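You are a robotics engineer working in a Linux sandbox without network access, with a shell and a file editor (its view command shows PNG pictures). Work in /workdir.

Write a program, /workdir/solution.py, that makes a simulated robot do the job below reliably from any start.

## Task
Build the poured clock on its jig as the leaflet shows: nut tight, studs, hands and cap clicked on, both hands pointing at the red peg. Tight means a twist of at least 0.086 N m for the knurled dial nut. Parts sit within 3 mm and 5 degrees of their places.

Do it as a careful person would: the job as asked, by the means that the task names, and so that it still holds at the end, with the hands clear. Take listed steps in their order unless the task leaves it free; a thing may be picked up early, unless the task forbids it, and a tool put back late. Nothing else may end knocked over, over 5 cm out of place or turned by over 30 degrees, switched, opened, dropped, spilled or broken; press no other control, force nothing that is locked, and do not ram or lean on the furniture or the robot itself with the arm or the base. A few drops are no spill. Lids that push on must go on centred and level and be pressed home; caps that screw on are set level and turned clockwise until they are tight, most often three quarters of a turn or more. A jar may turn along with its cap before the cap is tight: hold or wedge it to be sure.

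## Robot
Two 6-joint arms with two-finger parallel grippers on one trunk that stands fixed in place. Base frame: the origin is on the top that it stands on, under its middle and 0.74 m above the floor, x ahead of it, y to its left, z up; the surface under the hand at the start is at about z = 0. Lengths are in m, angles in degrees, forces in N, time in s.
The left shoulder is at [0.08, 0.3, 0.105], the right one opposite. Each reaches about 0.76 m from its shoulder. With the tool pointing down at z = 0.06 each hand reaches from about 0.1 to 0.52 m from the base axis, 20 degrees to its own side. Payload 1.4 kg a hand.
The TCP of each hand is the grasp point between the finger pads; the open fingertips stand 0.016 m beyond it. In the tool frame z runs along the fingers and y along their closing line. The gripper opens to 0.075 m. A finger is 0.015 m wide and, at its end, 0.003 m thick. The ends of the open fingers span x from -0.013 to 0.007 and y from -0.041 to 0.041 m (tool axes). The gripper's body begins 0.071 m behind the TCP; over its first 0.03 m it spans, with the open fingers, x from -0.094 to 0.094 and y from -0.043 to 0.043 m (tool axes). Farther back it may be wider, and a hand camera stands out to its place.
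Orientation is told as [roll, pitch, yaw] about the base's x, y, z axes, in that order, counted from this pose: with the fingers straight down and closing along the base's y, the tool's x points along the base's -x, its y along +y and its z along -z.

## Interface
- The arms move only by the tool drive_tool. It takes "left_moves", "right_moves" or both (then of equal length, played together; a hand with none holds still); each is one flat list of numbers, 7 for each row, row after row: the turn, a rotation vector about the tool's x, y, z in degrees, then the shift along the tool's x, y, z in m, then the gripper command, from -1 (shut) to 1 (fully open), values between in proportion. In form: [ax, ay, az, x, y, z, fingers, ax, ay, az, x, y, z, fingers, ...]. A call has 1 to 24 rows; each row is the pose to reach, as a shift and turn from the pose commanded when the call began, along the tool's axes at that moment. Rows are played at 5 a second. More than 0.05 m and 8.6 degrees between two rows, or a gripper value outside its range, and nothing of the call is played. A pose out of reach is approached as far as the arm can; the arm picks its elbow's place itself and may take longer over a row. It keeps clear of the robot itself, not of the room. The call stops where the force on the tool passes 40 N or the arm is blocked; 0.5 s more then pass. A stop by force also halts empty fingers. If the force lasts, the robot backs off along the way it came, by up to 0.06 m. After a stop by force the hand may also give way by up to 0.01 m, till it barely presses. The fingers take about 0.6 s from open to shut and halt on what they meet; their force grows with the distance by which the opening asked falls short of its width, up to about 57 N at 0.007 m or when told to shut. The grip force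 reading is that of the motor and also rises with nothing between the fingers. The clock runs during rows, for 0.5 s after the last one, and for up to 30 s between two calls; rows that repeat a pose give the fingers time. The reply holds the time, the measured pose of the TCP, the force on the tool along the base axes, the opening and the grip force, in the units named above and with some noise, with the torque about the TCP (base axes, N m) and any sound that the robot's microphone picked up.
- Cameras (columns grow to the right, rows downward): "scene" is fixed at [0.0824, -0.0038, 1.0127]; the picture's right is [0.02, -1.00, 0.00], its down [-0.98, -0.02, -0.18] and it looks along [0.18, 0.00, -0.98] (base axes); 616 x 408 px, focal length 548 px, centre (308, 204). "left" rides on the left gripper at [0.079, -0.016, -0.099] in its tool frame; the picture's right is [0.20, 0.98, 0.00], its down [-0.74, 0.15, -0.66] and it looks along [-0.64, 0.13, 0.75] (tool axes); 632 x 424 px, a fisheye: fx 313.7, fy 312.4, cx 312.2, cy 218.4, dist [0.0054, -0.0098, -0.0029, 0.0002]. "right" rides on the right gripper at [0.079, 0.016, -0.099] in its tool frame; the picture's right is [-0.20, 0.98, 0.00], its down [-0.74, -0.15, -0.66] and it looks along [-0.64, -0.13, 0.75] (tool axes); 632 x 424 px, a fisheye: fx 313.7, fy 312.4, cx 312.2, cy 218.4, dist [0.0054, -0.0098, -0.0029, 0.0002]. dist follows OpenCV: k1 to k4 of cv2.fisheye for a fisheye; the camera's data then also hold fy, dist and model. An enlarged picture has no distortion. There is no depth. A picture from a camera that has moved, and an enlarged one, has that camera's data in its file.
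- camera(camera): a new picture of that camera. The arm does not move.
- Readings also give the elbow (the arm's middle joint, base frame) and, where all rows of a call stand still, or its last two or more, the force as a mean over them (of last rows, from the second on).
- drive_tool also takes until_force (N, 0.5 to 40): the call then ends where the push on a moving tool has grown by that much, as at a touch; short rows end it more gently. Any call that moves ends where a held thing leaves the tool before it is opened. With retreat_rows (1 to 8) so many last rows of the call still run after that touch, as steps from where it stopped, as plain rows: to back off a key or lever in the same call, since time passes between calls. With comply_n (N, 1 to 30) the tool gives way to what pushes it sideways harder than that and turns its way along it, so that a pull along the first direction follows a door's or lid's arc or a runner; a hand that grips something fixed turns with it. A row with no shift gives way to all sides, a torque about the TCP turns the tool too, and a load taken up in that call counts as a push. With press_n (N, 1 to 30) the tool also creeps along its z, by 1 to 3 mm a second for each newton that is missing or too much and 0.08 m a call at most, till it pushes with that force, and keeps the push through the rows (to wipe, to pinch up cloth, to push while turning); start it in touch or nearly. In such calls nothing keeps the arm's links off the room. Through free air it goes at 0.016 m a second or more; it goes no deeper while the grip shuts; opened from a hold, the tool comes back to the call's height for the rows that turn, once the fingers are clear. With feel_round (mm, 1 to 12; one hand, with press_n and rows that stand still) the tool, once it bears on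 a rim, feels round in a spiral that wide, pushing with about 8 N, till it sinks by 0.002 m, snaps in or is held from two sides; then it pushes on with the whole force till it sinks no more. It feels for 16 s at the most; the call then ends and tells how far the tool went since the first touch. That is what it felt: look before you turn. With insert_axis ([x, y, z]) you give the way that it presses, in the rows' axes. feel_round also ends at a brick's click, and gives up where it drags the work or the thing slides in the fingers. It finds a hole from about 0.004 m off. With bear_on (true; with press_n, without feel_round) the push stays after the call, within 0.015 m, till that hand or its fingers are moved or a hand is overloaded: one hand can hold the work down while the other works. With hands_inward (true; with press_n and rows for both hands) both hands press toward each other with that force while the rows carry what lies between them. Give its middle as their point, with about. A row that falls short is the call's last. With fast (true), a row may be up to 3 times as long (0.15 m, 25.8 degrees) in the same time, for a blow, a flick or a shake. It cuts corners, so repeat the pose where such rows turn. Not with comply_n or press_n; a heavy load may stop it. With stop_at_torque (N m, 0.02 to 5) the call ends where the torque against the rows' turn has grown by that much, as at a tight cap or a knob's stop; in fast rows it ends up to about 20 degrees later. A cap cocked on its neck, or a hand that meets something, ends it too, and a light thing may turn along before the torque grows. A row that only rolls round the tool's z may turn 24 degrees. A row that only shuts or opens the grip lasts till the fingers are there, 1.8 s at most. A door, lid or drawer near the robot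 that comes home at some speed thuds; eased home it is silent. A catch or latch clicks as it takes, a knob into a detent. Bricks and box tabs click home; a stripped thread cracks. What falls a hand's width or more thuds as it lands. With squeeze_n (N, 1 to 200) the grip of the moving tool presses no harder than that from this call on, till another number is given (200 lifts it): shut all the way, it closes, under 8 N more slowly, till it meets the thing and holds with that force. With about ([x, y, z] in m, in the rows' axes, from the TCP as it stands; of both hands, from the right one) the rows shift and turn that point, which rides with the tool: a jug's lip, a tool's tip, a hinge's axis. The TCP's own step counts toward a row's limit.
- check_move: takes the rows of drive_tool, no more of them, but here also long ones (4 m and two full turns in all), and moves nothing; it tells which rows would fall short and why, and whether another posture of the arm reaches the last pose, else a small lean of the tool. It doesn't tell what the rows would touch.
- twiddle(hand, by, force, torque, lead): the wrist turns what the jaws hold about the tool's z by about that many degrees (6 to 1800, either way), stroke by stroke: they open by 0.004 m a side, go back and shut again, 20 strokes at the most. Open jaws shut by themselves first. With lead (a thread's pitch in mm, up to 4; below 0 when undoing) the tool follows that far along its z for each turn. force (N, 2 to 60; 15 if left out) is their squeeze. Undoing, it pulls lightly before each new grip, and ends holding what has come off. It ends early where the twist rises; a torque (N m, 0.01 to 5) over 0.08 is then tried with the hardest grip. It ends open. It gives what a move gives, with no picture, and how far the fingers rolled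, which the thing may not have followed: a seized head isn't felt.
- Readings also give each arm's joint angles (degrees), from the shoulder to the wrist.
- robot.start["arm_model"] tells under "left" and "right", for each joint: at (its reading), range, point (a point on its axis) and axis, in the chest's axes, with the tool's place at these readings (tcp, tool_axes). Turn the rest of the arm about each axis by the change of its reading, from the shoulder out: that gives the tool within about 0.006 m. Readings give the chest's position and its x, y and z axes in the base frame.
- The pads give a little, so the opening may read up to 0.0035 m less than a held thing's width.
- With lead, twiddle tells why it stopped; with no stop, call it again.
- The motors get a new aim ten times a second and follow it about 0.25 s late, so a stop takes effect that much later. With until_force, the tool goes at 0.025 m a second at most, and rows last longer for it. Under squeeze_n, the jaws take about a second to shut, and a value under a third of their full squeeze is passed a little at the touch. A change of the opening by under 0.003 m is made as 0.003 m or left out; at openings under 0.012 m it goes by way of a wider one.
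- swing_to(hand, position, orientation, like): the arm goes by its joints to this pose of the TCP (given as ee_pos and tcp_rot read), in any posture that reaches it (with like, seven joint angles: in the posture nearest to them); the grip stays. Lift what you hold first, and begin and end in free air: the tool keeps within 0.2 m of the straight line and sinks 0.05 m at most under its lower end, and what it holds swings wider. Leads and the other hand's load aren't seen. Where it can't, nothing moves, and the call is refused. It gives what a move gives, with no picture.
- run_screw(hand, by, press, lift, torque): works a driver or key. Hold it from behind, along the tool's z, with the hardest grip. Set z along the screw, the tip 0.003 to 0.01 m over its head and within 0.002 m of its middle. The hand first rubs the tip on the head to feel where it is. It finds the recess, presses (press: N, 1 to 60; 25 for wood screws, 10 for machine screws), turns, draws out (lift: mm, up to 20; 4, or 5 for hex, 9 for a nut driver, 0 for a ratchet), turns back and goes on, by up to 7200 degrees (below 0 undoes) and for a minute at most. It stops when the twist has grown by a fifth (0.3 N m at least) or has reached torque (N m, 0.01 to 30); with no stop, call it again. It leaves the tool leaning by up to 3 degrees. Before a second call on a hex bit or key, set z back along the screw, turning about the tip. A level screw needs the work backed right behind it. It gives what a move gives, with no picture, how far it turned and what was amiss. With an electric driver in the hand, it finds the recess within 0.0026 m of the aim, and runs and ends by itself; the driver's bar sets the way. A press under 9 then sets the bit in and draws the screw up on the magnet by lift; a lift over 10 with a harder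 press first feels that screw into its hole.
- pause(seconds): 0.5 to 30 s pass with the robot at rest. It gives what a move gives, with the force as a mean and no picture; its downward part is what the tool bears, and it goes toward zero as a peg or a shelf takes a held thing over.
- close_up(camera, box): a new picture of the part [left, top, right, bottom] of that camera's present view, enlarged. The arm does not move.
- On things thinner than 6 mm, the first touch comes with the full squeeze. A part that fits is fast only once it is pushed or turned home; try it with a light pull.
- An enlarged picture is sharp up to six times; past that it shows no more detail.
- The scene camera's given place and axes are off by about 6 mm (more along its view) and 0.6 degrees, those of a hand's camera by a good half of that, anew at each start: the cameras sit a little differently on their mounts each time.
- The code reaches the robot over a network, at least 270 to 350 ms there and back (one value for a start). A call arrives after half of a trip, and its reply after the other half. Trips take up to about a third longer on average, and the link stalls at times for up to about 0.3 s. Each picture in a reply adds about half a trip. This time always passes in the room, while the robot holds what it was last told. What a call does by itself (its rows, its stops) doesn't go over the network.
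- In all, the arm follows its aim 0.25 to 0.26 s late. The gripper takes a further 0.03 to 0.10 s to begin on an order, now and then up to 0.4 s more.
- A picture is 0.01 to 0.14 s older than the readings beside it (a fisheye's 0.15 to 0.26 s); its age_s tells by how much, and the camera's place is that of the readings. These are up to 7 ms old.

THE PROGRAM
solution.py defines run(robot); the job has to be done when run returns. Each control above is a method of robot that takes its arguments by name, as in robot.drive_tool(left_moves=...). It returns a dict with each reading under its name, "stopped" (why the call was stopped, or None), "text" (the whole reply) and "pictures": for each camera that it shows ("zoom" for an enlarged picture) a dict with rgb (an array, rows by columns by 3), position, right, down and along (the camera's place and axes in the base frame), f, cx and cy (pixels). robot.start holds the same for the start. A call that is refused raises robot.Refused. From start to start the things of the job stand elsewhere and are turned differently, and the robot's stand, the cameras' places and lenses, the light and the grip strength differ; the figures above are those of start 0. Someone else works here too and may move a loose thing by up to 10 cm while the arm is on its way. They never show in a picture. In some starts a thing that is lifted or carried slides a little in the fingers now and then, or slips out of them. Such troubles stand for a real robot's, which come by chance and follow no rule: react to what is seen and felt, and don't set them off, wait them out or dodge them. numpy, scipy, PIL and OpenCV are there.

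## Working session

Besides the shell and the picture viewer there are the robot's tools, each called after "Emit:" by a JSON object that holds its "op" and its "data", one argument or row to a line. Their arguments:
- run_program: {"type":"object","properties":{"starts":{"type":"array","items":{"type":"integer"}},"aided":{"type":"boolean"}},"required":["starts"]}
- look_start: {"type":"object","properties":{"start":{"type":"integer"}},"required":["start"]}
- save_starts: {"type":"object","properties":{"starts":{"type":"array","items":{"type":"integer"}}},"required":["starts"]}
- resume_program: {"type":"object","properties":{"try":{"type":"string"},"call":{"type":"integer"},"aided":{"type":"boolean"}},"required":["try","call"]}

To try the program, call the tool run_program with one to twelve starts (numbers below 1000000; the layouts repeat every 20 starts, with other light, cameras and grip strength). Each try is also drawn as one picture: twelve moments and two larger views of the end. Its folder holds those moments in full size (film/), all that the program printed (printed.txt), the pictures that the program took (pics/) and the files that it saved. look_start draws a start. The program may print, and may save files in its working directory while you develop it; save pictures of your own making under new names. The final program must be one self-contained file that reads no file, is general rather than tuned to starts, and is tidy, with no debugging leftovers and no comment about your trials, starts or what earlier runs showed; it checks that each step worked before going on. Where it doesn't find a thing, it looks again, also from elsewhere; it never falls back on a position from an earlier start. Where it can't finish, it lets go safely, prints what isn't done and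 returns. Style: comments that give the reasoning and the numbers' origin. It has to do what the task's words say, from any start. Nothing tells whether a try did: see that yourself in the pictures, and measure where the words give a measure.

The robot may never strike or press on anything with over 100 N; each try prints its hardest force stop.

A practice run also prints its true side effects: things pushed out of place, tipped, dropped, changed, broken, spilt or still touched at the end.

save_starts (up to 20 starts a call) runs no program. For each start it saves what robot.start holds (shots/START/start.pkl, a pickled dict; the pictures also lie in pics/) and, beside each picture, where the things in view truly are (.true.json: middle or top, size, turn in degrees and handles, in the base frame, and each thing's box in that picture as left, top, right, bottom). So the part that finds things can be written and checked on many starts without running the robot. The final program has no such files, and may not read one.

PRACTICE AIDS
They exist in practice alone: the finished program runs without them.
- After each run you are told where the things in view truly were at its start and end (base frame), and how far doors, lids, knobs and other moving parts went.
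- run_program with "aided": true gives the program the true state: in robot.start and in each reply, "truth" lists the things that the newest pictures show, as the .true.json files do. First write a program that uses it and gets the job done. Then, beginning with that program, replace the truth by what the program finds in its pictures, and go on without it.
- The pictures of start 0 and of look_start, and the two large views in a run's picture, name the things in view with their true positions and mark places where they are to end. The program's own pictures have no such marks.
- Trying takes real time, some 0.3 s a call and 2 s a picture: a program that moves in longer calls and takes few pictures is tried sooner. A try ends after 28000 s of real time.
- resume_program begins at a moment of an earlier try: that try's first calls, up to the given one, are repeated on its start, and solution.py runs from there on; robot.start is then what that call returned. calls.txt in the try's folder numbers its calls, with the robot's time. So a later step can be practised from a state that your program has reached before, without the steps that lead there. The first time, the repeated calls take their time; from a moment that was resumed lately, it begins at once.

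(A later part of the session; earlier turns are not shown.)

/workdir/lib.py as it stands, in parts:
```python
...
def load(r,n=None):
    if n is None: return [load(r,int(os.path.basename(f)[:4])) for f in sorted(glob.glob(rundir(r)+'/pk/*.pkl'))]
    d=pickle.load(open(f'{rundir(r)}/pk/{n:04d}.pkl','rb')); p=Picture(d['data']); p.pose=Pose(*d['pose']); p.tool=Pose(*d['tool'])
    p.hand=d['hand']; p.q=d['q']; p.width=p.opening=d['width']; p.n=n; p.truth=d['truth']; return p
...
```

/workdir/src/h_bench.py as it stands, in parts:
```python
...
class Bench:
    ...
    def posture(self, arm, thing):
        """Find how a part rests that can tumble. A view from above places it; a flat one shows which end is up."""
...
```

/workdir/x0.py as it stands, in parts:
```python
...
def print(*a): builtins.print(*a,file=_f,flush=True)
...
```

```bash
cd /workdir && cat src/f_survey.py src/g_find.py; sed -n 1,60p runs/034_start16/dbg.txt | cut -c1-170
```

```text
# ---------------------------------------------------------------- the survey

# Views for the right hand, mirrored for the left: x, y, z (m), then yaw, lean and roll (degrees). They cover the
# table and vary every joint. The fingertips stay over 90 mm high, as the arms are not calibrated yet.
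SURVEY = [(0.33, -0.25, 0.12, 0, 25, 0), (0.33, -0.27, 0.13, 0, 0, -25), (0.28, -0.31, 0.12, -85, 0, 0),
          (0.25, -0.33, 0.15, -85, 30, 0), (0.21, -0.38, 0.15, 0, 0, 0), (0.20, -0.20, 0.15, 0, 0, 0),
          (0.29, -0.25, 0.11, 0, 0, 0), (0.30, -0.22, 0.12, 90, 0, 0), (0.26, -0.20, 0.15, 100, 30, 0),
          (0.30, 0.0, 0.115, 110, 5, 0), (0.31, 0.02, 0.12, 50, 30, 0), (0.29, 0.0, 0.115, 0, 5, 0),
          (0.28, -0.02, 0.115, -45, 0, 0)]


def view_pose(arm, x, y, z, yaw, lean, roll):
    flip = -arm.side
    return Pose([x, flip * y, z], tool_axes(flip * yaw, lean, flip * roll))


def park(arm):
    arm.travel(view_pose(arm, 0.22, -0.42, 0.12, -30, 15, 0), FULL_OPENING)


def tour(cell):
    """Pictures of the whole table, by one arm after the other."""
    pictures = []
    for arm in sorted(cell.arms.values(), key=lambda arm: abs(arm.pose.p[1])):
        for view in SURVEY:
            arm.travel(view_pose(arm, *view), FULL_OPENING, shake=0.3)
            pictures.append(arm.picture())
        park(arm)
    return pictures


def calibrate(cell, pictures):
    """Calibrate both arms on the table's own marks, and put the pictures' cameras where they truly were."""
    own = {hand: [picture for picture in pictures if picture.hand == hand] for hand in HANDS}
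    tracks = tracks_between(pictures, masks := {hand: hand_mask(own[hand]) for hand in HANDS})
    miss = adjust_bundle(pictures, {hand: arm.model for hand, arm in cell.arms.items()}, tracks)
    note("bundle miss", miss)
    for hand, arm in cell.arms.items():
        arm.aim, arm.mask, arm.table = None, masks[hand], table_tint(own[hand], masks[hand])
        # The TCP's reading is off by a constant millimetre or so, which the camera's given place does not share.
        system = np.vstack([np.c_[picture.read.R, np.eye(3)] for picture in own[hand]])
        offsets = np.concatenate([picture.given.p - picture.read.p for picture in own[hand]])
        arm.mount.p, arm.bias = np.split(np.linalg.lstsq(system, offsets, rcond=None)[0], 2)
        views = [Edges(arm.close_up(arm.pose @ [0, side * 0.0385, 0.01], 0.014)) for side in (1, -1)]
        tool = views[0].picture.tool
        score, fingers = refine(views, FINGER, tool, [0.1, 0.1, 0.1, 3, 3, 3], reaches=FAR_REACHES[1:])
        arm.fix = tool.inv() @ fingers
        note(hand, "fix", score, arm.fix.p * 1000, arm.bias * 1000)
        for picture in own[hand]:
            picture.tool = picture.pose @ arm.eye.inv()


# ---------------------------------------------------------------- finding things

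# Colours as log brightness, log red/green and log green/blue, counted from the table's own colour, which takes
# out the light and the camera's cast. Each entry: the mean as measured in pictures, and a generous spread.
TINT = np.array([[1 / 3, 1 / 3, 1 / 3], [1, -1, 0], [0, 1, -1]], np.float32)
WOOD = (-0.28, 0.19, 0.17), (0.35, 0.08, 0.09)
GREY = (0.15, -0.10, -0.18), (0.35, 0.06, 0.08)
WHITE = (0.65, -0.10, -0.16), (0.35, 0.07, 0.10)
BLACK = (-1.05, -0.09, -0.21), (0.40, 0.08, 0.12)
RED = (-0.50, 0.86, -0.06), (0.50, 0.30, 0.20)
BLUE = (-0.05, -0.70, -0.40), (0.45, 0.35, 0.20)
YELLOW = (-0.02, 0.08, 0.86), (0.30, 0.12, 0.25)
BRASS = (-0.55, 0.13, 0.70), (0.45, 0.12, 0.28)


class Kind:
    """A kind of thing: how it looks, how it can rest and how it is held (mm, degrees, N).

    cut: the height in its own frame whose section shows best from above; level: about where that lies over the table.
    hold: its width between the pads, the fingertips' height over its underside, and the squeeze.
    period: the turn after which it looks the same (0: it is round).
    mark: a colour and points that have it, where the outline leaves open which way it faces.
    rest: the height at which it always lies; tilts: the angles at which it can also come to rest.
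    """

    def __init__(self, name, shape, colour, cut, level, hold=(0, 0, 0), period=0, mark=None, rest=None, tilts=(), count=1):
        self.name, self.shape, self.colour, self.cut, self.level = name, shape, colour, cut * MM, level * MM
        self.width, self.tips, self.squeeze = hold[0] * MM, hold[1] * MM, hold[2]
        self.period, self.mark, self.rest, self.tilts, self.count = period, mark, rest, tilts, count
        self.middle = UP * shape.bounds[:, 2].mean()

    def resting(self, place, R):
        """The pose with these axes in which it rests on place, its middle straight above."""
        return Pose(place - flat(R @ self.middle, (self.shape.points @ R[2]).min()), R)


PEG_MARK = RED, [(PEG_RADIUS, 0, z) for z in range(26, 44, 3)]
RACK_MARK = WOOD, [(x, y, 17.5) for x in (-90, -70) for y in range(-40, 110, 10)]
RING_MARK = RED, [np.array([PEG_RADIUS, 0, 5]) + 5.8 * heading(angle) for angle in range(0, 360, 45)]
# The washer is rubber and is squeezed lightly; what gets pressed home is held hard, so that it does not slide.
KINDS = {kind.name: kind for kind in [
    Kind("jig", JIG, WOOD, 17, 18, period=360, mark=PEG_MARK, rest=0),
    Kind("board", BOARD, GREY, 8, 12, period=360, mark=RACK_MARK, rest=0),
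    Kind("face", FACE, BLUE, 4, 36, (25.5, 2.2, 35), period=360, mark=RING_MARK, rest=31),
    Kind("movement", MOVEMENT, BLACK, 13, 18, (56, 4, 30), period=90),
    Kind("washer", WASHER, RED, 3, 18, (28, 0.4, 10)),
    Kind("minute hand", MINUTE, YELLOW, 1, 18, (15, 2.5, 45), period=360),
    Kind("hour hand", HOUR, YELLOW, 1, 18, (15, 2.5, 45), period=360),
    Kind("nut", NUT, BRASS, 7, 12, (21.6, 2, 30), tilts=[90]),
    Kind("stud", STUD, WHITE, 4, 18, (14, 1.5, 45), tilts=[90, 180], count=4),
    Kind("cap", CAP, BLACK, 5, 12, (12.2, 2, 45), tilts=[90, 180])]}


class Thing:
    """A thing and where it is."""

    def __init__(self, kind, pose, floor=0.0, shape=None):
        self.kind, self.shape, self.pose = kind, shape or kind.shape, pose
        self.floor = floor  # the height of what it rests on
        self.lay = pose  # where it lay when it was last examined
        self.held = None  # its pose in the tool frame while it is held

    @property
    def middle(self):
        return self.pose @ self.kind.middle


def tilt_of(pose):
    return float(np.degrees(np.arccos(np.clip(pose.R[2, 2], -1, 1))))


def gaps(points, things):
    """How far each point lies from the table and from the things, up to 12 mm."""
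    nearest = np.array(np.minimum(points[..., 2], 0.012))
    for thing in things:
        local, (low, high) = thing.pose.inv() @ points, thing.shape.bounds
        near = np.all((local > low - 0.012) & (local < high + 0.012), -1)
        if near.any():
            nearest[near] = np.minimum(nearest[near], thing.shape.distance(local[near]))
    return nearest


def floors_at(kind, place, things):
    """The heights of the surfaces on which this kind could rest at place."""
    if kind.rest is not None:
        return [kind.rest * MM]
    radius = -kind.shape.bounds[0, 0] * (1.3 if kind.shape is MOVEMENT else 0.6)
    spots = flat(place) + radius * np.array([np.zeros(3)] + [heading(angle) for angle in range(0, 360, 30)])
    heights = np.arange(-0.25, 60, 0.5) * MM
    solid = gaps(spots[:, None] + heights[:, None] * UP, things) < 0
    return np.unique((solid * (heights + 0.25 * MM)).max(1))


def rack_holes(board):
    return [board.pose @ (np.array([x, y, 17.5]) * MM) for x, y in RACK_HOLES]


def upright_poses(kind, place, R, things):
    """The poses in which this kind could stand on place: a stud may also have its stem in a hole of the rack."""
    holes = [hole for thing in things if thing.shape is BOARD and kind.shape is STUD for hole in rack_holes(thing)]
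    return [kind.resting(place, R)] + [Pose(place) for hole in holes if length(hole - place) < 6 * MM]


CELL = 1.5 * MM
GRID = np.stack(np.meshgrid(np.arange(0.07, 0.50, CELL), np.arange(-0.58, 0.52, CELL), [0.0], indexing="ij"), -1)[:, :, 0]


def tints(picture):
    return np.log(picture.rgb.astype(np.float32) + 8) @ TINT.T


def likeness(tint, colour):
    mean, spread = np.array(colour, np.float32)
    return np.exp(-0.5 * (((tint - mean) / spread) ** 2).sum(-1))


def table_tint(pictures, mask):
    """The table fills most of the ground that one hand's survey pictures show, so its tint is their median."""
    seen = [(tints(picture), picture.project(GRID[::4, ::4])) for picture in pictures]
    return np.median(np.vstack([sample(tint, pixels)[sample(mask, pixels) > 0] for tint, pixels in seen]), 0)


class Overview:
    """Plain pictures from several places, taken together."""

    def __init__(self, pictures, arms):
        self.pictures, self.masks = pictures, [arms[picture.hand].mask for picture in pictures]
        self.tints = [tints(picture) - arms[picture.hand].table for picture in pictures]
        self.edges = [Edges(picture) for picture in pictures]
        self.plans = {}

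    def sights(self, points):
        """For each picture: the pixels of an (n, m, 3) array of points, and a weight for how well it shows them."""
        sights = []
        for picture, mask in zip(self.pictures, self.masks):
            pixels = picture.project(points).astype(np.float32)
            away = points - picture.pose.p
            weight = (away[..., 2] / np.sum(away ** 2, -1)) ** 2 * cv2.remap(mask, pixels, None, cv2.INTER_NEAREST)
            sights.append((pixels, weight.astype(np.float32)))
        return sights

    def votes(self, sights, colour):
        """How far the pictures agree that each point has this colour (0 to 1); a lone far sight counts little."""
        total = sum(weight * sample(likeness(tint, colour), pixels) for tint, (pixels, weight) in zip(self.tints, sights))
        return total / (sum(weight for _, weight in sights) + 2.0)

    def candidates(self, kind, level):
        """Poses at which the kind's colour fills its outline and stops there, best first, with that contrast."""
        if level not in self.plans:
            self.plans[level] = self.sights(GRID + UP * level)
        votes = self.votes(self.plans[level], kind.colour)
        band = 5 * MM
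        half = int((np.linalg.norm(kind.shape.points[:, :2], axis=1).max() + band) / CELL) + 1
        patch = GRID[:2 * half + 1, :2 * half + 1] - GRID[half, half] + UP * kind.cut
        turns = [turn(UP * yaw) for yaw in np.arange(0, 1 if kind.shape is FACE else kind.period or 1, 5)]
        contrasts = []
        for R in turns:
            distance = kind.shape.distance(patch @ R)
            inside, around = distance < 0, (distance > CELL) & (distance < band)
            contrasts.append(cv2.filter2D(votes, -1, (inside / inside.sum() - around / around.sum()).astype(np.float32)))
        best, which, found = np.max(contrasts, 0), np.argmax(contrasts, 0), []
        for _ in range(kind.count + 3):
            peak = np.unravel_index(best.argmax(), best.shape)
            found.append((float(best[peak]), Pose(GRID[peak] + UP * level, turns[which[peak]])))
            best[np.linalg.norm(GRID - GRID[peak], axis=-1) < max(0.7 * half * CELL, 0.011)] = -1
        return [(contrast, pose) for contrast, pose in found if contrast > 0.4 * found[0][0] or contrast > 0.2]

    def facing(self, kind, pose):
        """The pose turned so that the kind's mark lies where its colour shows."""
        colour, points = kind.mark
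        turns = np.arange(0, 360, 2 if kind.shape is FACE else 180)
        poses = [Pose(flat(pose.p, kind.rest * MM), turn(UP * yaw) @ pose.R) for yaw in turns]
        marks = np.array([turned @ (np.array(points) * MM) for turned in poses])
        return poses[self.votes(self.sights(marks), colour).mean(1).argmax()]

    def outlined(self, kind, rough, floors):
        """The score and the thing that fit the five best pictures, given a rough pose and what it may rest on."""
        weights = np.ravel([weight for _, weight in self.sights(rough.p[None, None])])
        views = [self.edges[i] for i in np.argsort(-weights)[:5] if weights[i] > 0]
        heights = floors_at(kind, rough.p, floors)
        guesses = [(pose, z) for z in heights for pose in upright_poses(kind, flat(rough.p, z), rough.R, floors)]
        slant = 4 * (kind.shape is MOVEMENT)  # it is wide enough to lean on the board's edge, by about 9 degrees
        if slant and len(heights) > 1:
            guesses += [(kind.resting(flat(rough.p, heights[0]), turn(9 * heading(way)) @ rough.R), heights[0])
                        for way in range(0, 360, 45)]
        spread = [slant, slant, 5 * bool(kind.period), 5, 5, 0.3 + slant]
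        score, pose, z = max(((*refine(views, kind.shape, pose, spread), z) for pose, z in guesses), key=lambda f: f[0])
        if tilt_of(pose) < 3:
            pose = Pose(pose.p, turn(UP * bearing(pose.R[:, 0])))
            pose = pose.moved(UP * (min((guess.p[2] for guess, _ in guesses), key=lambda h: abs(h - pose.p[2])) - pose.p[2]))
        return score, Thing(kind, pose, z)

    def find(self, kind, known, levels):
        """Things of this kind beside the known ones, likeliest first: by colour, then by their outlines."""
        found = []
        for level in levels:
            for contrast, rough in self.candidates(kind, level):
                rough = rough if kind.mark is None else self.facing(kind, rough)
                score, thing = self.outlined(kind, rough, [other for other in known if other.kind.rest is not None])
                found.append((score + contrast, thing))
        things = []
        for score, thing in sorted(found, key=lambda entry: -entry[0]):
            alike = [other for other in known + things if other.kind.colour is kind.colour]
            column = thing.pose @ (UP * kind.cut) + np.outer(np.arange(1, 20, 2) * MM, UP)
            if score > 0.35 and gaps(column, alike).min() > MM:
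                things.append(thing)
                note("  seen", kind.name, score, thing.pose.p * 1000, bearing(thing.pose.R[:, 0]), tilt_of(thing.pose))
        return things
[638] dial face 0.90 [263.9  48.8  38. ] -0.85
[638] dial hour hand 0.83 [264.4  47.9  52. ] -0.70
[638] dial minute hand 0.85 [264.3  47.7  59.7] -5.79
[638] X [0.14226049503915306, -4.943103480368194]
[641] dial face 0.90 [263.7  48.9  38. ] -0.82
[641] dial minute hand 0.85 [264.1  47.9  59.7] -5.79
[641] hand off by -4.98
[643] plan minute hand 0.40 (262,46,79 y39 l16) 27.00 (262,46,79 y44 l16)
[646] spot minute hand 0.76 [263.4  49.6  59.7] 0.00 [-0.6  1.7  0. ]
[648] miss [-0.2  0.2 -0. ]
[649] width 13.70
[650] spot minute hand 0.76 [263.8  49.5  59.7] 0.00 [0.1 0.2 0. ]
[651] turned [ 0.   0.  -0.1] [ 0.4 -0.1  0.8]
[657] dial face 0.88 [264.1  47.6  38. ] 0.25
[657] dial minute hand 0.85 [264.6  46.3  59.4] -3.57
[657] hand off by -3.82
[659] plan minute hand 0.36 (263,45,79 y41 l16) 27.00 (263,45,79 y45 l16)
[662] spot minute hand 0.71 [263.8  47.9  59.4] 0.16 [-0.8  1.6  0. ]
[664] miss [-1.  -2.  -1.5]
[665] width 14.00
[666] spot minute hand 0.62 [266.6  48.8  59.4] 0.16 [2.3 1.5 0. ]
[667] turned [-0.1  0.  -0.1] [3.  6.1 2.5]
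[673] dial face 0.88 [263.9  47.7  38. ] 0.09
[673] dial minute hand 0.83 [264.9  45.8  59.2] 0.06
[673] hand off by -0.03
[676] dial face 0.88 [264.   47.8  38. ] 0.16
[676] dial hour hand 0.80 [264.   46.5  52. ] 1.08
[676] dial minute hand 0.84 [265.   46.   59.2] -0.01
[676] X [0.9200093792399571, -0.16816968516931752]
[684] posture cap 0.92 0.84 [ 267.5 -276.3    9. ] 0.00 [1.1 0.9 0. ] [202.5 156.1]
[690] plan cap 0.07 (265,-276,28 y0 l16) 24.20 (260,47,87 y60 l16)
[693] spot cap 0.90 [ 267.6 -277.     9. ] 0.00 [ 0.1 -0.7  0. ]
[695] miss [ 0.2 -1.   0.1]
[696] width 11.20
[697] spot cap 0.27 [ 270.3 -277.3    9. ] 0.00 [ 2.7 -0.2  0. ]
[699] hold cap 0.64 [-0.  -0.2  0. ] [0.6 0.3 0. ]
[702] hold cap 0.50 [-0.3 -0.2 -0.1] [ 0.6  0.  -0. ]
[702] NOTE slid cap 0.62 [-0.7 -0.1 -0.2] [0.6 5.8 0. ]
[702] line up 0.48 [263.8  48.3  67.5] [ 1.5 -0.6 -8.9] [ 4.8 -3.5 -0.1]
[704] hold cap 0.49 [-0.  -0.1 -0. ] [ 0.1 -0.   0. ]
[704] line up 0.50 [262.6  48.4  67.5] [-0.5 -0.8 -8.9] [-0.3 -0.  -0.4]
[706] sink 1.00 [ 0.9  0.1 -0.1] [ 0.   0.  -2.8]
[717] pressed 14.75 [-1.3 -3.2 19.3] [ 0.3  0.  -3.1] 0
[719] hold cap 0.53 [ 0.  -0.1  0. ] [0.3 0.1 0. ]
[719] line up 0.53 [262.   48.3  67.5] [-0.6  0.6 -7.9] [ 0.1 -0.1  0.1]
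[721] sink 1.00 [ 0.6 -0.4  1.9] [-1.7 -1.5  0.9]
[732] pressed 14.75 [-0.5 -1.7 16.5] [ 0.6  0.2 -3.4] 1
[736] spot cap 0.71 [262.7  48.8  67.5] 0.00 [0.7 0.6 0. ]
[739] dial face 0.89 [263.2  47.9  38. ] -0.19
[739] dial hour hand 0.81 [263.5  46.9  52. ] 0.24
[739] dial minute hand 0.78 [263.5  46.7  59.2] -2.12
[739] X [0.43086149083103464, -1.9334313037187485]
```

```bash
cd /workdir && cat sh2.py | head -30; python3 sh2.py 3 0.7 034s16:693,697,699,702,704,736
```

```text
import sys
from lib import *
# sh2.py cols scale run:n,n,.. run:n,..
ims=[]
for a in sys.argv[3:]:
    r,ns=a.split(':'); r=r.replace('s','_start')
    for n in map(int,ns.split(',')):
        while not os.path.exists(f'{rundir(r)}/pk/{n:04d}.pkl'): n+=1
        im=bgr(load(r,n),.8); f=f'{rundir(r)}/pk/{n:04d}.ov'
        if os.path.exists(f) and not os.environ.get('NOOV'):
            for i,uv in enumerate(pickle.load(open(f,'rb'))): dots(im,uv,[(0,255,0),(255,0,255),(0,128,255),(255,255,0)][i%4])
        ims.append(im)
mont(ims,'v/a.png',int(sys.argv[1]),float(sys.argv[2]))
```

View /workdir/v/a.png

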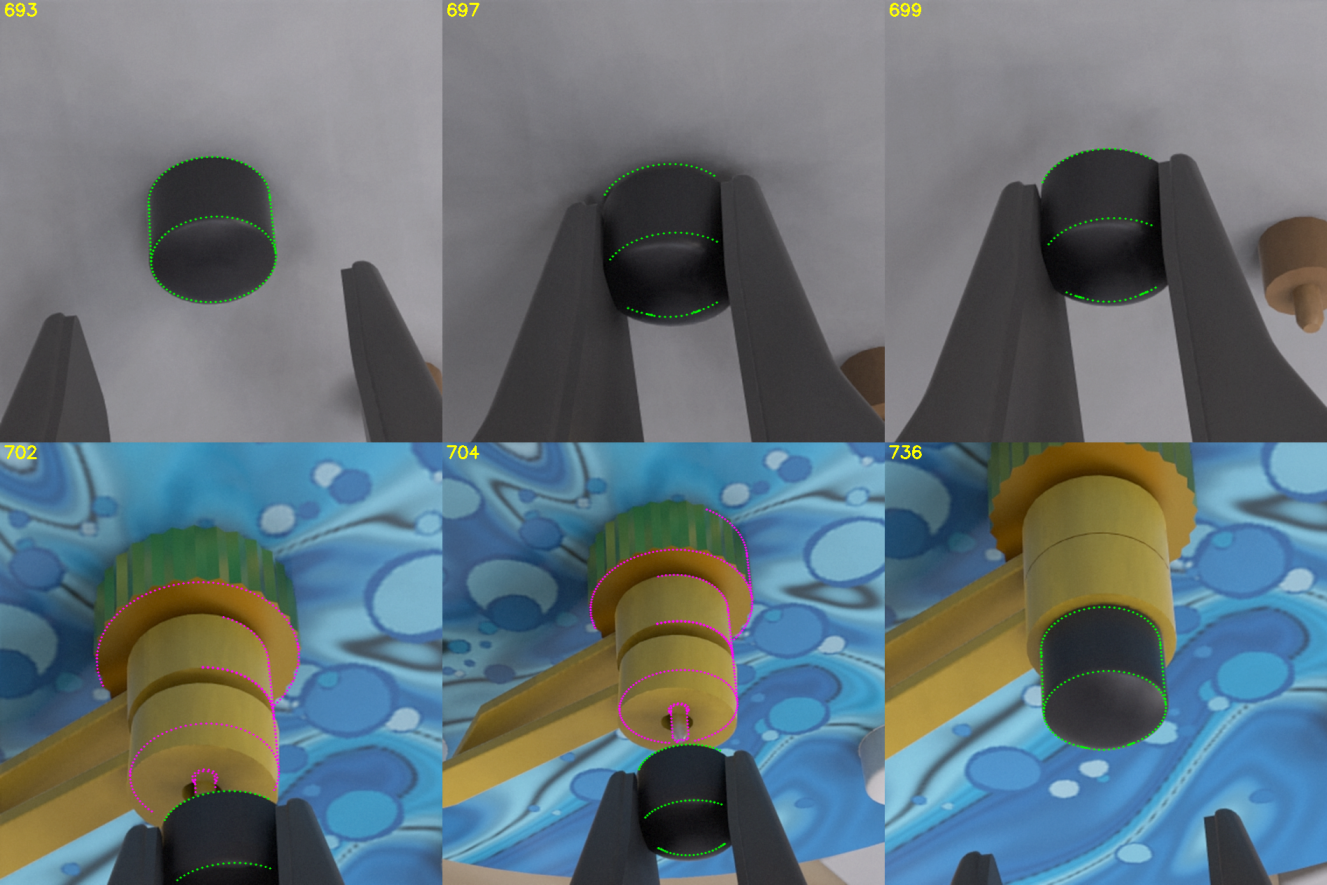

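```bash
cd /workdir && grep -n -A16 "===== minute" runs/033_start16/dbg.txt | cut -c1-150; python3 sh2.py 3 0.6 034s16:646,650,662,666,673 033s16:630
```

```text
233:[591] ===== minute hand clicked on
234-[595] spot minute hand 0.93 [ 302.1 -259.4   16. ] 0.00 [0.7 1.2 0. ]
235-[597] plan minute hand 0.55 (300,-260,36 y13 l16) 27.00 (259,48,79 y14 l16)
236-[600] spot minute hand 0.92 [ 301.9 -260.4   16. ] 0.00 [-0.2 -1.   0. ]
237-[602] miss [-1.   0.3 -0.8]
238-[603] width 13.30
239-[604] spot minute hand 0.89 [ 302.9 -260.7   16. ] 0.00 [ 0.9  0.2 -0. ]
240-[606] hold minute hand 0.42 [-0.1 -0.   0.1] [-0.  -0.1 -0. ]
241-[609] hold minute hand 0.70 [-0.1  0.  -0. ] [ 0.2  0.5 -0. ]
242-[609] line up 0.66 [262.   47.8  59.7] [  1.6  -1.  -17.7] [ 0.1 -0.6 -0. ]
243-[611] hold minute hand 0.33 [-0. -0.  0.] [ 0.  -0.3 -0.1]
244-[611] NOTE slid minute hand 0.44 [-1.3 -0.  -0. ] [-0.1 10.7 -0.4]
245-[611] line up 0.73 [262.7  47.1  59.7] [ -1.3  -2.8 -16.2] [  2.6 -10.3   0.2]
246-[613] hold minute hand 0.46 [-0.1 -0.  -0. ] [ 0.1 -0.6 -0.4]
247-[613] line up 0.66 [264.4  46.7  59.7] [  2.1  -0.3 -14.3] [-0.2  0.5  0.5]
248-[615] sink 9.50 [-0.2 -1.   2.9] [-1.6 -3.7  3.5]
249-[618]   circled feel_round 9.50 [-1.1  0.8 -0.5] [0.7 1.9 1. ]
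```

View /workdir/v/a.png

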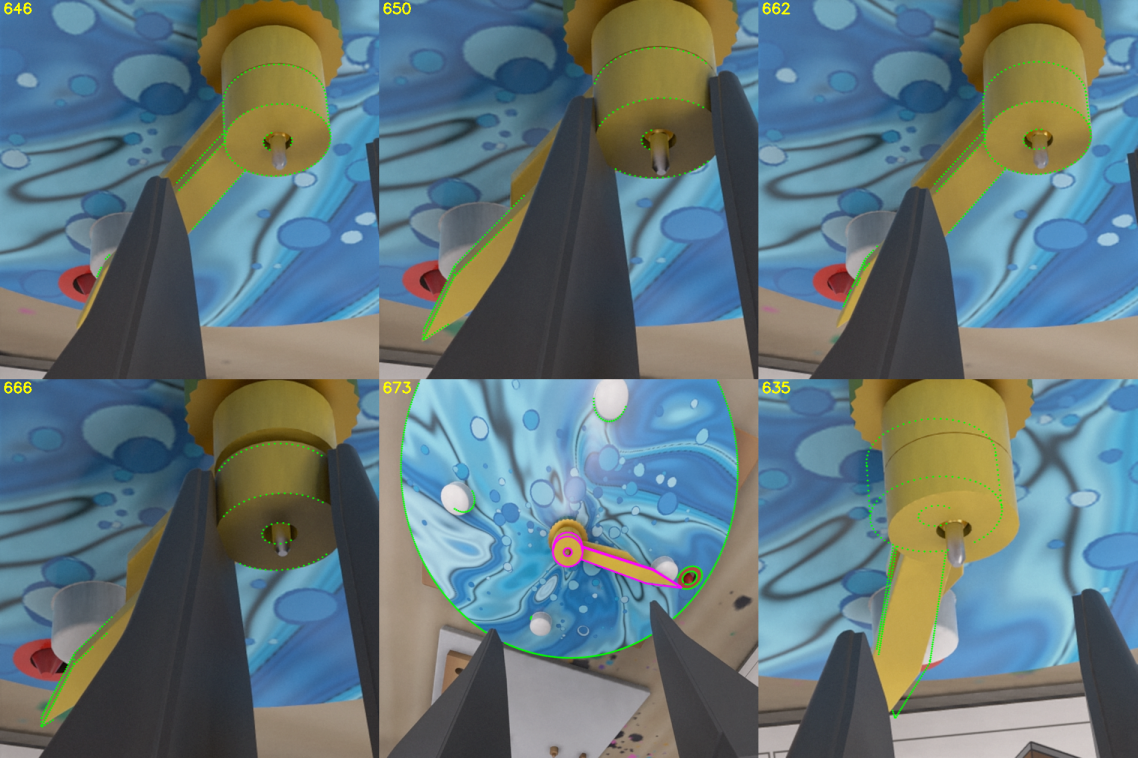

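```bash
cd /workdir
grep -h "LOST" runs/02[6-9]*/dbg.txt runs/033*/dbg.txt | sed 's/^\[[0-9]*\] //' | sort | uniq -c | sort -rn | head -20; cat ed.py; cat sm.py | head -40
```

```text
      7 LOST the stud does not go onto its seat
      6 LOST the fingers do not get down to the cap
      4 LOST the fingers have missed the cap
      3 LOST the stud is not in the fingers
      2 LOST the stud is not where it was seen
      2 LOST the seat of the face is not where it was
      2 LOST the cap is not where it was seen
      1 LOST the washer is not where it was seen
      1 LOST the washer is not in the fingers
      1 LOST the washer does not go down onto its seat
      1 LOST the stud does not snap home
      1 LOST the seat of the stud is not where it was
      1 LOST the movement does not go down onto its seat
      1 LOST the minute hand does not go onto its seat
def sub(p,old,new):
    p='/workdir/src/'+p if '/' not in p and p[1]=='_' else p
    s=open(p).read(); assert s.count(old)==1,(p,old[:60],s.count(old)); open(p,'w').write(s.replace(old,new))
def between(p,a,b,new):
    p='/workdir/src/'+p if '/' not in p and p[1]=='_' else p
    s=open(p).read(); assert s.count(a)==1,(p,a,s.count(a)); i=s.index(a); j=len(s) if b is None else s.index(b,i+1); open(p,'w').write(s[:i]+new+s[j:])
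import sys,glob,re,os
# sm.py [n last runs | run ids]: anomalies only
a=sys.argv[1:] or ['-1']
ds=sorted(glob.glob('/workdir/runs/*_start*'))
ds=ds[int(a[0]):] if a[0].startswith('-') else [d for d in ds if os.path.basename(d)[:3] in a]
V=os.environ.get('V')
for d in ds:
    L=open(d+'/dbg.txt').read().split('\n'); out=[]; step=''; fail=False
    for l in L:
        m=re.match(r'\[(\d+)\] (.*)',l)
        if not m:
            if fail and l.strip(): out.append('   '+l[:150])
            continue
        n,t=m.groups(); t=re.sub(r'\s+',' ',t).strip(); nums=[float(x) for x in re.findall(r'-?\d+\.\d*',t)]
        show=False
        if t.startswith('====='): step=t[6:18]; continue
        if t.startswith(('LOST','FAILED')) or V and t.startswith(('circled','set down','NOTE')): show=True; fail=t.startswith('FAILED')
        elif t.startswith('circled'): show=nums[-4]>2.1
        elif t.startswith('set down'): show=max(map(abs,nums[:3]))>2.5
        elif t.startswith('NOTE'): show=nums[0]<0.6
        elif t.startswith('plan'): show=not nums or nums[0]>12 or bool(V)
        elif t.startswith('spot'): show=nums[0]<0.55 or max(map(abs,nums[-3:]))>3.5
        elif t.startswith('hold'): show=nums[0]<0.45 or max(map(abs,nums[1:4]))>0.9
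        elif t.startswith('line up'): show=nums[0]<0.45
        elif t.startswith('miss'): show=max(map(abs,nums))>1.6
        elif t.startswith('laid'): show=nums[2]>2.5
        elif t.startswith('face flat'): show=nums[3]>1.5 or nums[4]>40
        elif t.startswith('posture'): show=min(nums[:2])<0.45 or nums[-1]>0.8*nums[-2]
        elif t.startswith('dial'): show=nums[0]<0.5
        elif t.startswith('hand off'): show=abs(nums[0])>1.5
        elif t.startswith('pressed'): show=nums[0]>14 or not t.endswith(' 1')
        elif t.startswith('nut '): show=min(nums[:2])<0.45 or 25.6<nums[-1]<28
        elif t.startswith('bundle miss'): show=nums[0]>0.3
        elif 'fix' in t: show=nums[0]<0.6
        elif t.startswith('stroke '): show='stopped' in t and nums[1]<1800
        if show: out.append(f' [{n}] {step}: {t[:150]}')
    last=[l for l in L if l.startswith('[')][-1]
    print(os.path.basename(d),'DONE' if 'ALL DONE' in last else 'NOT DONE',last.split()[0]); print('\n'.join(out[:int(os.environ.get('N',40))]))
```

```bash
cd /workdir && cat src/b_calib.py | head -160 | cut -c1-160
```

```text
# ---------------------------------------------------------------- self-calibration

def hand_mask(pictures):
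    """Pixels of a hand camera that show the room: the gripper and the lens's rim are dark in most pictures."""
    grey = np.percentile([cv2.cvtColor(p.rgb, cv2.COLOR_RGB2GRAY) for p in pictures], 75, axis=0)
    return cv2.erode((grey > 0.6 * np.median(grey[:150])).astype(np.uint8), np.ones((13, 13), np.uint8))


def landmarks(picture, mask):
    """SIFT points as (pixels, descriptors): of the plain picture, and of the table seen as from straight above."""
    sift = cv2.SIFT_create(900, contrastThreshold=0.02, enable_precise_upscale=True)
    grey = cv2.cvtColor(picture.rgb, cv2.COLOR_RGB2GRAY)
    step, half = 0.8 * MM, 420
    def table(pixels):
        offset = (pixels - half) * [step, -step]
        return flat(picture.pose.p, 0.01) + np.concatenate([offset, 0 * offset[..., :1]], -1)
    grid = np.stack(np.meshgrid(np.arange(2 * half), np.arange(2 * half)), -1)
    source = picture.project(table(grid)).astype(np.float32)
    seen = cv2.remap(mask, source, None, cv2.INTER_NEAREST) * (np.linalg.norm(grid - half, axis=-1) < half)
    plan = cv2.remap(grey, source, None, cv2.INTER_CUBIC)
    found = []
    for image, valid, back in ((grey, mask, lambda uv: uv),
                               (plan, cv2.erode(seen.astype(np.uint8), np.ones((9, 9), np.uint8)),
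                                lambda uv: picture.project(table(uv)))):
        points, descriptors = sift.detectAndCompute(image, valid)
        if len(points) < 2:
            found.append((np.zeros((0, 3)), np.zeros((0, 128), np.float32)))
        else:
            found.append((picture.rays(back(np.array([p.pt for p in points]))), descriptors))
    return found


def tracks_between(pictures, masks):
    """Points seen in three or more pictures, as arrays of (track, picture, ray)."""
    marks = [landmarks(p, masks[p.hand]) for p in pictures]
    parent = {}
    def root(key):
        while parent.setdefault(key, key) != key:
            key = parent[key]
        return key
    matcher = cv2.BFMatcher()
    for i, j in itertools.combinations(range(len(pictures)), 2):
        pairs = []
        for kind in (0, 1):
            if min(len(marks[i][kind][0]), len(marks[j][kind][0])) > 1:
                pairs += [(kind, m.queryIdx, m.trainIdx)
                          for m, other in matcher.knnMatch(marks[i][kind][1], marks[j][kind][1], k=2)
                          if m.distance < 0.7 * other.distance]
        if len(pairs) < 15:
            continue
        a = np.array([marks[i][kind][0][m] for kind, m, _ in pairs])
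        b = np.array([marks[j][kind][0][n] for kind, _, n in pairs])
        _, agree = cv2.findEssentialMat(a[:, :2] / a[:, 2:], b[:, :2] / b[:, 2:], np.eye(3), cv2.RANSAC, 0.999, 0.003)
        if agree is not None and agree.sum() >= 12:
            for kind, m, n in itertools.compress(pairs, agree.ravel()):
                parent[root((i, kind, m))] = root((j, kind, n))
    groups = {}
    for key in list(parent):
        groups.setdefault(root(key), []).append(key)
    groups = [g for g in groups.values() if len(g) >= 3 and len({key[0] for key in g}) == len(g)]
    seen = [(track, i, marks[i][kind][0][m]) for track, group in enumerate(groups) for i, kind, m in group]
    return [np.array(column) for column in zip(*seen)]


def adjust_bundle(pictures, models, tracks):
    """Fit both arms' errors so that the pictures agree on the points they share, with the table at z = 0.

    Each picture may also lie a little off the model, as the joints have play.
    Returns the median miss in pixels.
    """
    track, shot, ray = tracks
    count, n, k = track.max() + 1, len(pictures), len(ERROR_MEAN)
    spread = np.r_[np.tile(ERROR_SPREAD, 2), np.tile([0.07, 0.07, 0.15, 0.5 * MM, 0.5 * MM, 0.3 * MM], n)]
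    mean = np.r_[np.tile(ERROR_MEAN, 2), np.zeros(6 * n)]
    state = np.zeros(len(spread))  # in units of the spread

    def cameras():
        """Poses, and their derivatives (turn in radians, shift) by the state."""
        values, poses, slope = mean + state * spread, [], np.zeros((n, 6, len(state)))
        for i, picture in enumerate(pictures):
            first, own = k * HANDS.index(picture.hand), slice(2 * k + 6 * i, 2 * k + 6 * i + 6)
            errors, model = values[first:first + k], models[picture.hand]
            pose = model.camera(picture.q, picture.given, errors)
            if i not in slopes:
                nudged = [model.camera(picture.q, picture.given, errors + d) for d in np.diag(0.01 * ERROR_SPREAD)]
                slopes[i] = 100 * np.array([np.r_[np.radians(turn_of(c.R @ pose.R.T)), c.p - pose.p] for c in nudged]).T
            slope[i, :, first:first + k] = slopes[i]
            slope[i, :, own] = np.diag(np.r_[np.radians(spread[own][:3]), spread[own][3:]])
            poses.append(Pose(pose.p + values[own][3:], turn(values[own][:3]) @ pose.R))
        return np.array([c.R for c in poses]), np.array([c.p for c in poses]), slope

    def home_miss(state):
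        """The readings are good to some millimetres at the start pose; that ties the fit to the base frame."""
        errors = (mean + state * spread)[:2 * k].reshape(2, k)
        return np.ravel([models[hand].correction(models[hand].home, own) @ models[hand].tool.p - models[hand].tool.p
                         for hand, own in zip(HANDS, errors)]) / (4 * MM)

    def by_track(values):
        total = np.zeros((count,) + values.shape[1:])
        np.add.at(total, track, values)
        return total

    slopes, points = {}, None
    home_slope = np.array([home_miss(d) - home_miss(state) for d in 0.01 * np.eye(len(state))]).T / 0.01
    # The limit beyond which a miss (radians) counts as a false match shrinks as the fit settles.
    for lap, limit in enumerate([0.05] * 3 + [0.015] * 3 + [0.005] * 3 + [0.002] * 7):
        R, p, slope = cameras()
        sight = np.einsum("nij,nj->ni", R[shot], ray)
        if lap < 4:
            across = np.eye(3) - sight[:, :, None] * sight[:, None, :]
            points = np.linalg.solve(by_track(across) + 1e-4 * np.eye(3),
                                     by_track(across @ p[shot][..., None]) + [[0.35e-4], [0], [0]])[..., 0]
        toward = points[track] - p[shot]
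        far = np.maximum(np.linalg.norm(toward, axis=1), 0.05)
        miss = unit(toward) - sight
        size = np.linalg.norm(miss, axis=1)
        weight = 1 / np.sqrt(1 + (size / limit) ** 2) / max(0.002, limit / 3)
        by_point = (np.eye(3) - toward[:, :, None] * toward[:, None, :] / far[:, None, None] ** 2)
        by_point *= (weight / far)[:, None, None]
        by_camera = np.concatenate([skew(sight) * weight[:, None, None], -by_point], 2)
        miss = (miss * weight[:, None])[..., None]
        point_normal = by_track(by_point.transpose(0, 2, 1) @ by_point) + 4 * np.eye(3)
        point_pull = by_track(by_point.transpose(0, 2, 1) @ miss)
        if lap >= 7:
            # The paint spots are the largest cluster of points near the table's level: hold them to z = 0.
            level = points[:, 2]
            low = level[np.abs(level) < 0.015] if lap < 12 else np.zeros(1)
            top = low[np.argmax((np.abs(low[:, None] - low) < 2 * MM).sum(1))]
            on_table = (np.abs(level - top) < (3 if lap < 12 else 1.5) * MM) / (1 * MM) ** 2
            point_normal[:, 2, 2] += on_table
            point_pull[:, 2, 0] += on_table * level
        # Schur complement: the points are eliminated, leaving a small system in the state.
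        camera_normal, camera_pull, mixed = np.zeros((n, 6, n, 6)), np.zeros((n, 6, 1)), np.zeros((count, n, 6, 3))
        np.add.at(camera_normal, (shot, slice(None), shot), by_camera.transpose(0, 2, 1) @ by_camera)
        np.add.at(camera_pull, shot, by_camera.transpose(0, 2, 1) @ miss)
        mixed[track, shot] = by_camera.transpose(0, 2, 1) @ by_point
        mixed, inverse = mixed.reshape(count, 6 * n, 3), np.linalg.inv(point_normal)
        normal = camera_normal.reshape(6 * n, -1) - np.tensordot(mixed @ inverse, mixed, ([0, 2], [0, 2]))
        pull = camera_pull.ravel() - (mixed @ inverse @ point_pull).sum(0).ravel()
        slope = slope.reshape(6 * n, -1)
        step = -np.linalg.solve(slope.T @ normal @ slope + home_slope.T @ home_slope + np.eye(len(state)),
                                slope.T @ pull + home_slope.T @ home_miss(state) + state)
        state = state + step
        points = points - (inverse @ (point_pull + mixed.transpose(0, 2, 1) @ (slope @ step)[:, None]))[..., 0]
    for i, hand in enumerate(HANDS):
        models[hand].errors = (mean + state * spread)[i * k:(i + 1) * k]
    for picture, axes, place in zip(pictures, *cameras()[:2]):
        picture.pose = Pose(place, axes)
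    note("bundle", count, len(track), "table", int((on_table > 0).sum()), "play rms", state[2 * k:].reshape(-1, 6).std(0),
         "\n per pic", np.bincount(shot[size < 0.003], minlength=n), "\n z", np.histogram(points[points[:, 0] < 0.44, 2] / MM, np.arange(-3.5, 40))[0])
    return float(np.median(size) * pictures[0].focal[0])
```

```bash
cd /workdir && grep -E "^(649|651|652|665|667|668) " runs/034_start16/calls.log | cut -c1-330; python3 - <<'E'
import pickle,numpy as np
for n in (646,650,657,662,666,673):
    import os
    d=pickle.load(open(f'/workdir/runs/034_start16/pk/{n:04d}.pkl','rb')); print(n,d['q'])
E
```

```text
649 drive_tool {'squeeze_n': 45} r rows=7 last=[ 0.  0.  0.  0.  0.  0. -1.] -> p=[261.5  47.6  79.2] z=[ 12.2   9.7 -55.1] F=[-2.7 -3.9  0.8] T=[ 0. -0. -0.] w=13.7 gf=41.8 t=1636.0 wall=2.7 stopped=None 
651 drive_tool {'stop_at_torque': 0.15} r rows=1 last=[-1.2  0.2 -4.9  0.1 -0.6 -0.4 -1. ] -> p=[261.2  46.4  78.9] z=[ 11.7  10.2 -55.2] F=[ 0.4 -0.1  0.8] T=[ 0.   0.  -0.1] w=13.7 gf=41.3 t=1638.1 wall=1.9 stopped=stopped in row 1 (right hand): the torque grew by the amount asked; the commanded pose is now the measured one ['
652 drive_tool {} r rows=1 last=[ 0.  0. -0.  0. -0. -0. -1.] -> p=[261.3  46.4  78.9] z=[ 11.7  10.2 -55.2] F=[0.6 1.1 0.3] T=[ 0.  0. -0.] w=13.7 gf=41.2 t=1639.2 wall=1.1 stopped=None ['heard: pop']
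665 drive_tool {'squeeze_n': 45} r rows=7 last=[ 0.  0.  0.  0.  0.  0. -1.] -> p=[261.4  44.8  78.7] z=[ 11.6  10.1 -55.2] F=[0.2 0.2 1.1] T=[0. 0. 0.] w=14.0 gf=35.1 t=1672.8 wall=3.0 stopped=None ['heard: pop']
667 drive_tool {'stop_at_torque': 0.15} r rows=1 last=[-1.1  0.4 -3.6  1.3 -1.2 -0.6 -1. ] -> p=[261.4  44.4  78.6] z=[ 10.9  10.6 -55.2] F=[3.  6.1 2.5] T=[-0.1  0.  -0.1] w=14.0 gf=35.8 t=1674.7 wall=1.7 stopped=None 
668 drive_tool {} r rows=1 last=[ 0.1  0.2  0.4  0.3  0.2  0.  -1. ] -> p=[260.6  44.6  78.5] z=[ 10.8  10.7 -55.2] F=[2.  3.9 2.5] T=[-0.  0. -0.] w=14.0 gf=36.0 t=1675.8 wall=1.7 stopped=None 
646 [61.3 22.6 83.2 56.7 95.9 20.2]
650 [61.4 23.3 85.2 54.1 96.  20.3]
657 [ 49.6  19.7  85.2  71.8  86.6 107.5]
662 [61.2 22.4 83.4 56.3 95.6 17.9]
666 [61.2 22.9 85.8 53.9 95.2 18.1]
673 [ 49.7  19.6  85.2  71.9  86.8 108.2]
```

```bash
cd /workdir && grep -o "heard: [^']*" runs/0[23]*/calls.log | sed 's/.*heard/heard/' | sort | uniq -c | sort -rn | head; grep "heard" runs/034_start16/calls.log | sed -E 's/^([0-9]+) .*(heard.*)/\1 \2/' | tr '\n' ' '; echo; for f in runs/02[6-9]*/calls.log runs/033*/calls.log; do grep -H "pop" $f | sed -E 's/runs.(.*)\/calls.log:([0-9]+) .*(heard.*)/\1 \2 \3/'; done | head -30
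```

```text
     99 heard: snap
      3 heard: pop
      1 heard: thud
      1 heard: snap, snap
652 heard: pop'] 653 heard: snap'] 665 heard: pop'] 732 heard: snap, snap'] 
029_start9 702 heard: pop']
```

```bash
cd /workdir && grep -E "^\[(69[0-9]|70[0-9]|71[0-5])\]" runs/029_start9/dbg.txt | cut -c1-140; grep -E "^(70[0-3]) " runs/029_start9/calls.log | cut -c1-300
```

```text
[690] miss [-0.6  0.5  0.5]
[691] width 12.50
[692] spot stud 0.53 [263.4 -14.3  47.5] 0.00 [ 0.9 -0.3  0. ]
[694] hold stud 0.44 [-0.2 -0.1 -0.2] [0.1 0.6 0. ]
[694] NOTE slid stud 0.55 [-0.1 -0.2 -0.5] [ 0.3 -1.   0. ]
[697] hold stud 0.55 [-0.1 -0.1 -0.1] [ 0.2 -0.1  0. ]
[697] line up 0.40 [317.9 -57.6  43. ] [ 5.7  3.9 -9.1] [-0.4 -0.4  0.1]
[699] hold stud 0.50 [ 0.1 -0.1  0.1] [ 0.3  0.2 -0. ]
[699] LOST the seat of the stud is not where it was
[704] set down [ 7.   1.  11.7] [-2.6  0.2 15.7]
700 drive_tool {} r rows=3 last=[ -0.1  -0.1   0.  -10.   -1.  -38.5  -1. ] -> p=[318.2 -57.7 108. ] z=[ 11.2  10.4 -55.2] F=[-0.3  0.6 -4.5] T=[ 0.1  0.  -0. ] w=12.5 gf=42.7 t=1831.5 wall=1.4 stopped=None 
701 check_move {} r rows=8 last=[  3.4   0.   14.6 169.2 -50.1  32.2  -1. ] -> p=[318.2 -57.7 108. ] z=[ 11.2  10.4 -55.2] F=[-0.3  0.6 -4.5] T=[ 0.1  0.  -0. ] w=12.5 gf=42.7 t=None wall=1.3 stopped=None ['every row is in reach']
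702 drive_tool {} r rows=24 last=[  3.4  -0.   14.7 162.7 -52.2  27.   -1. ] -> p=[ 251.1 -199.3   49.7] z=[ 14.9   8.3 -54.7] F=[-2.1 -0.1 13.8] T=[-0.1 -0.   0. ] w=12.5 gf=42.0 t=1840.3 wall=3.7 stopped=None ['heard: pop']
703 drive_tool {} r rows=16 last=[-0.2  1.4  0.2  8.5  2.3 11.7 -1. ] -> p=[ 251.7 -199.    48.7] z=[ 15.9   8.1 -54.4] F=[-2.5  0.9 16. ] T=[-0.1 -0.1  0. ] w=12.5 gf=42.6 t=1843.1 wall=2.4 stopped=stopped in row 10 (right hand): the force on the tool passed its limit at 46 N (the readings are from
```

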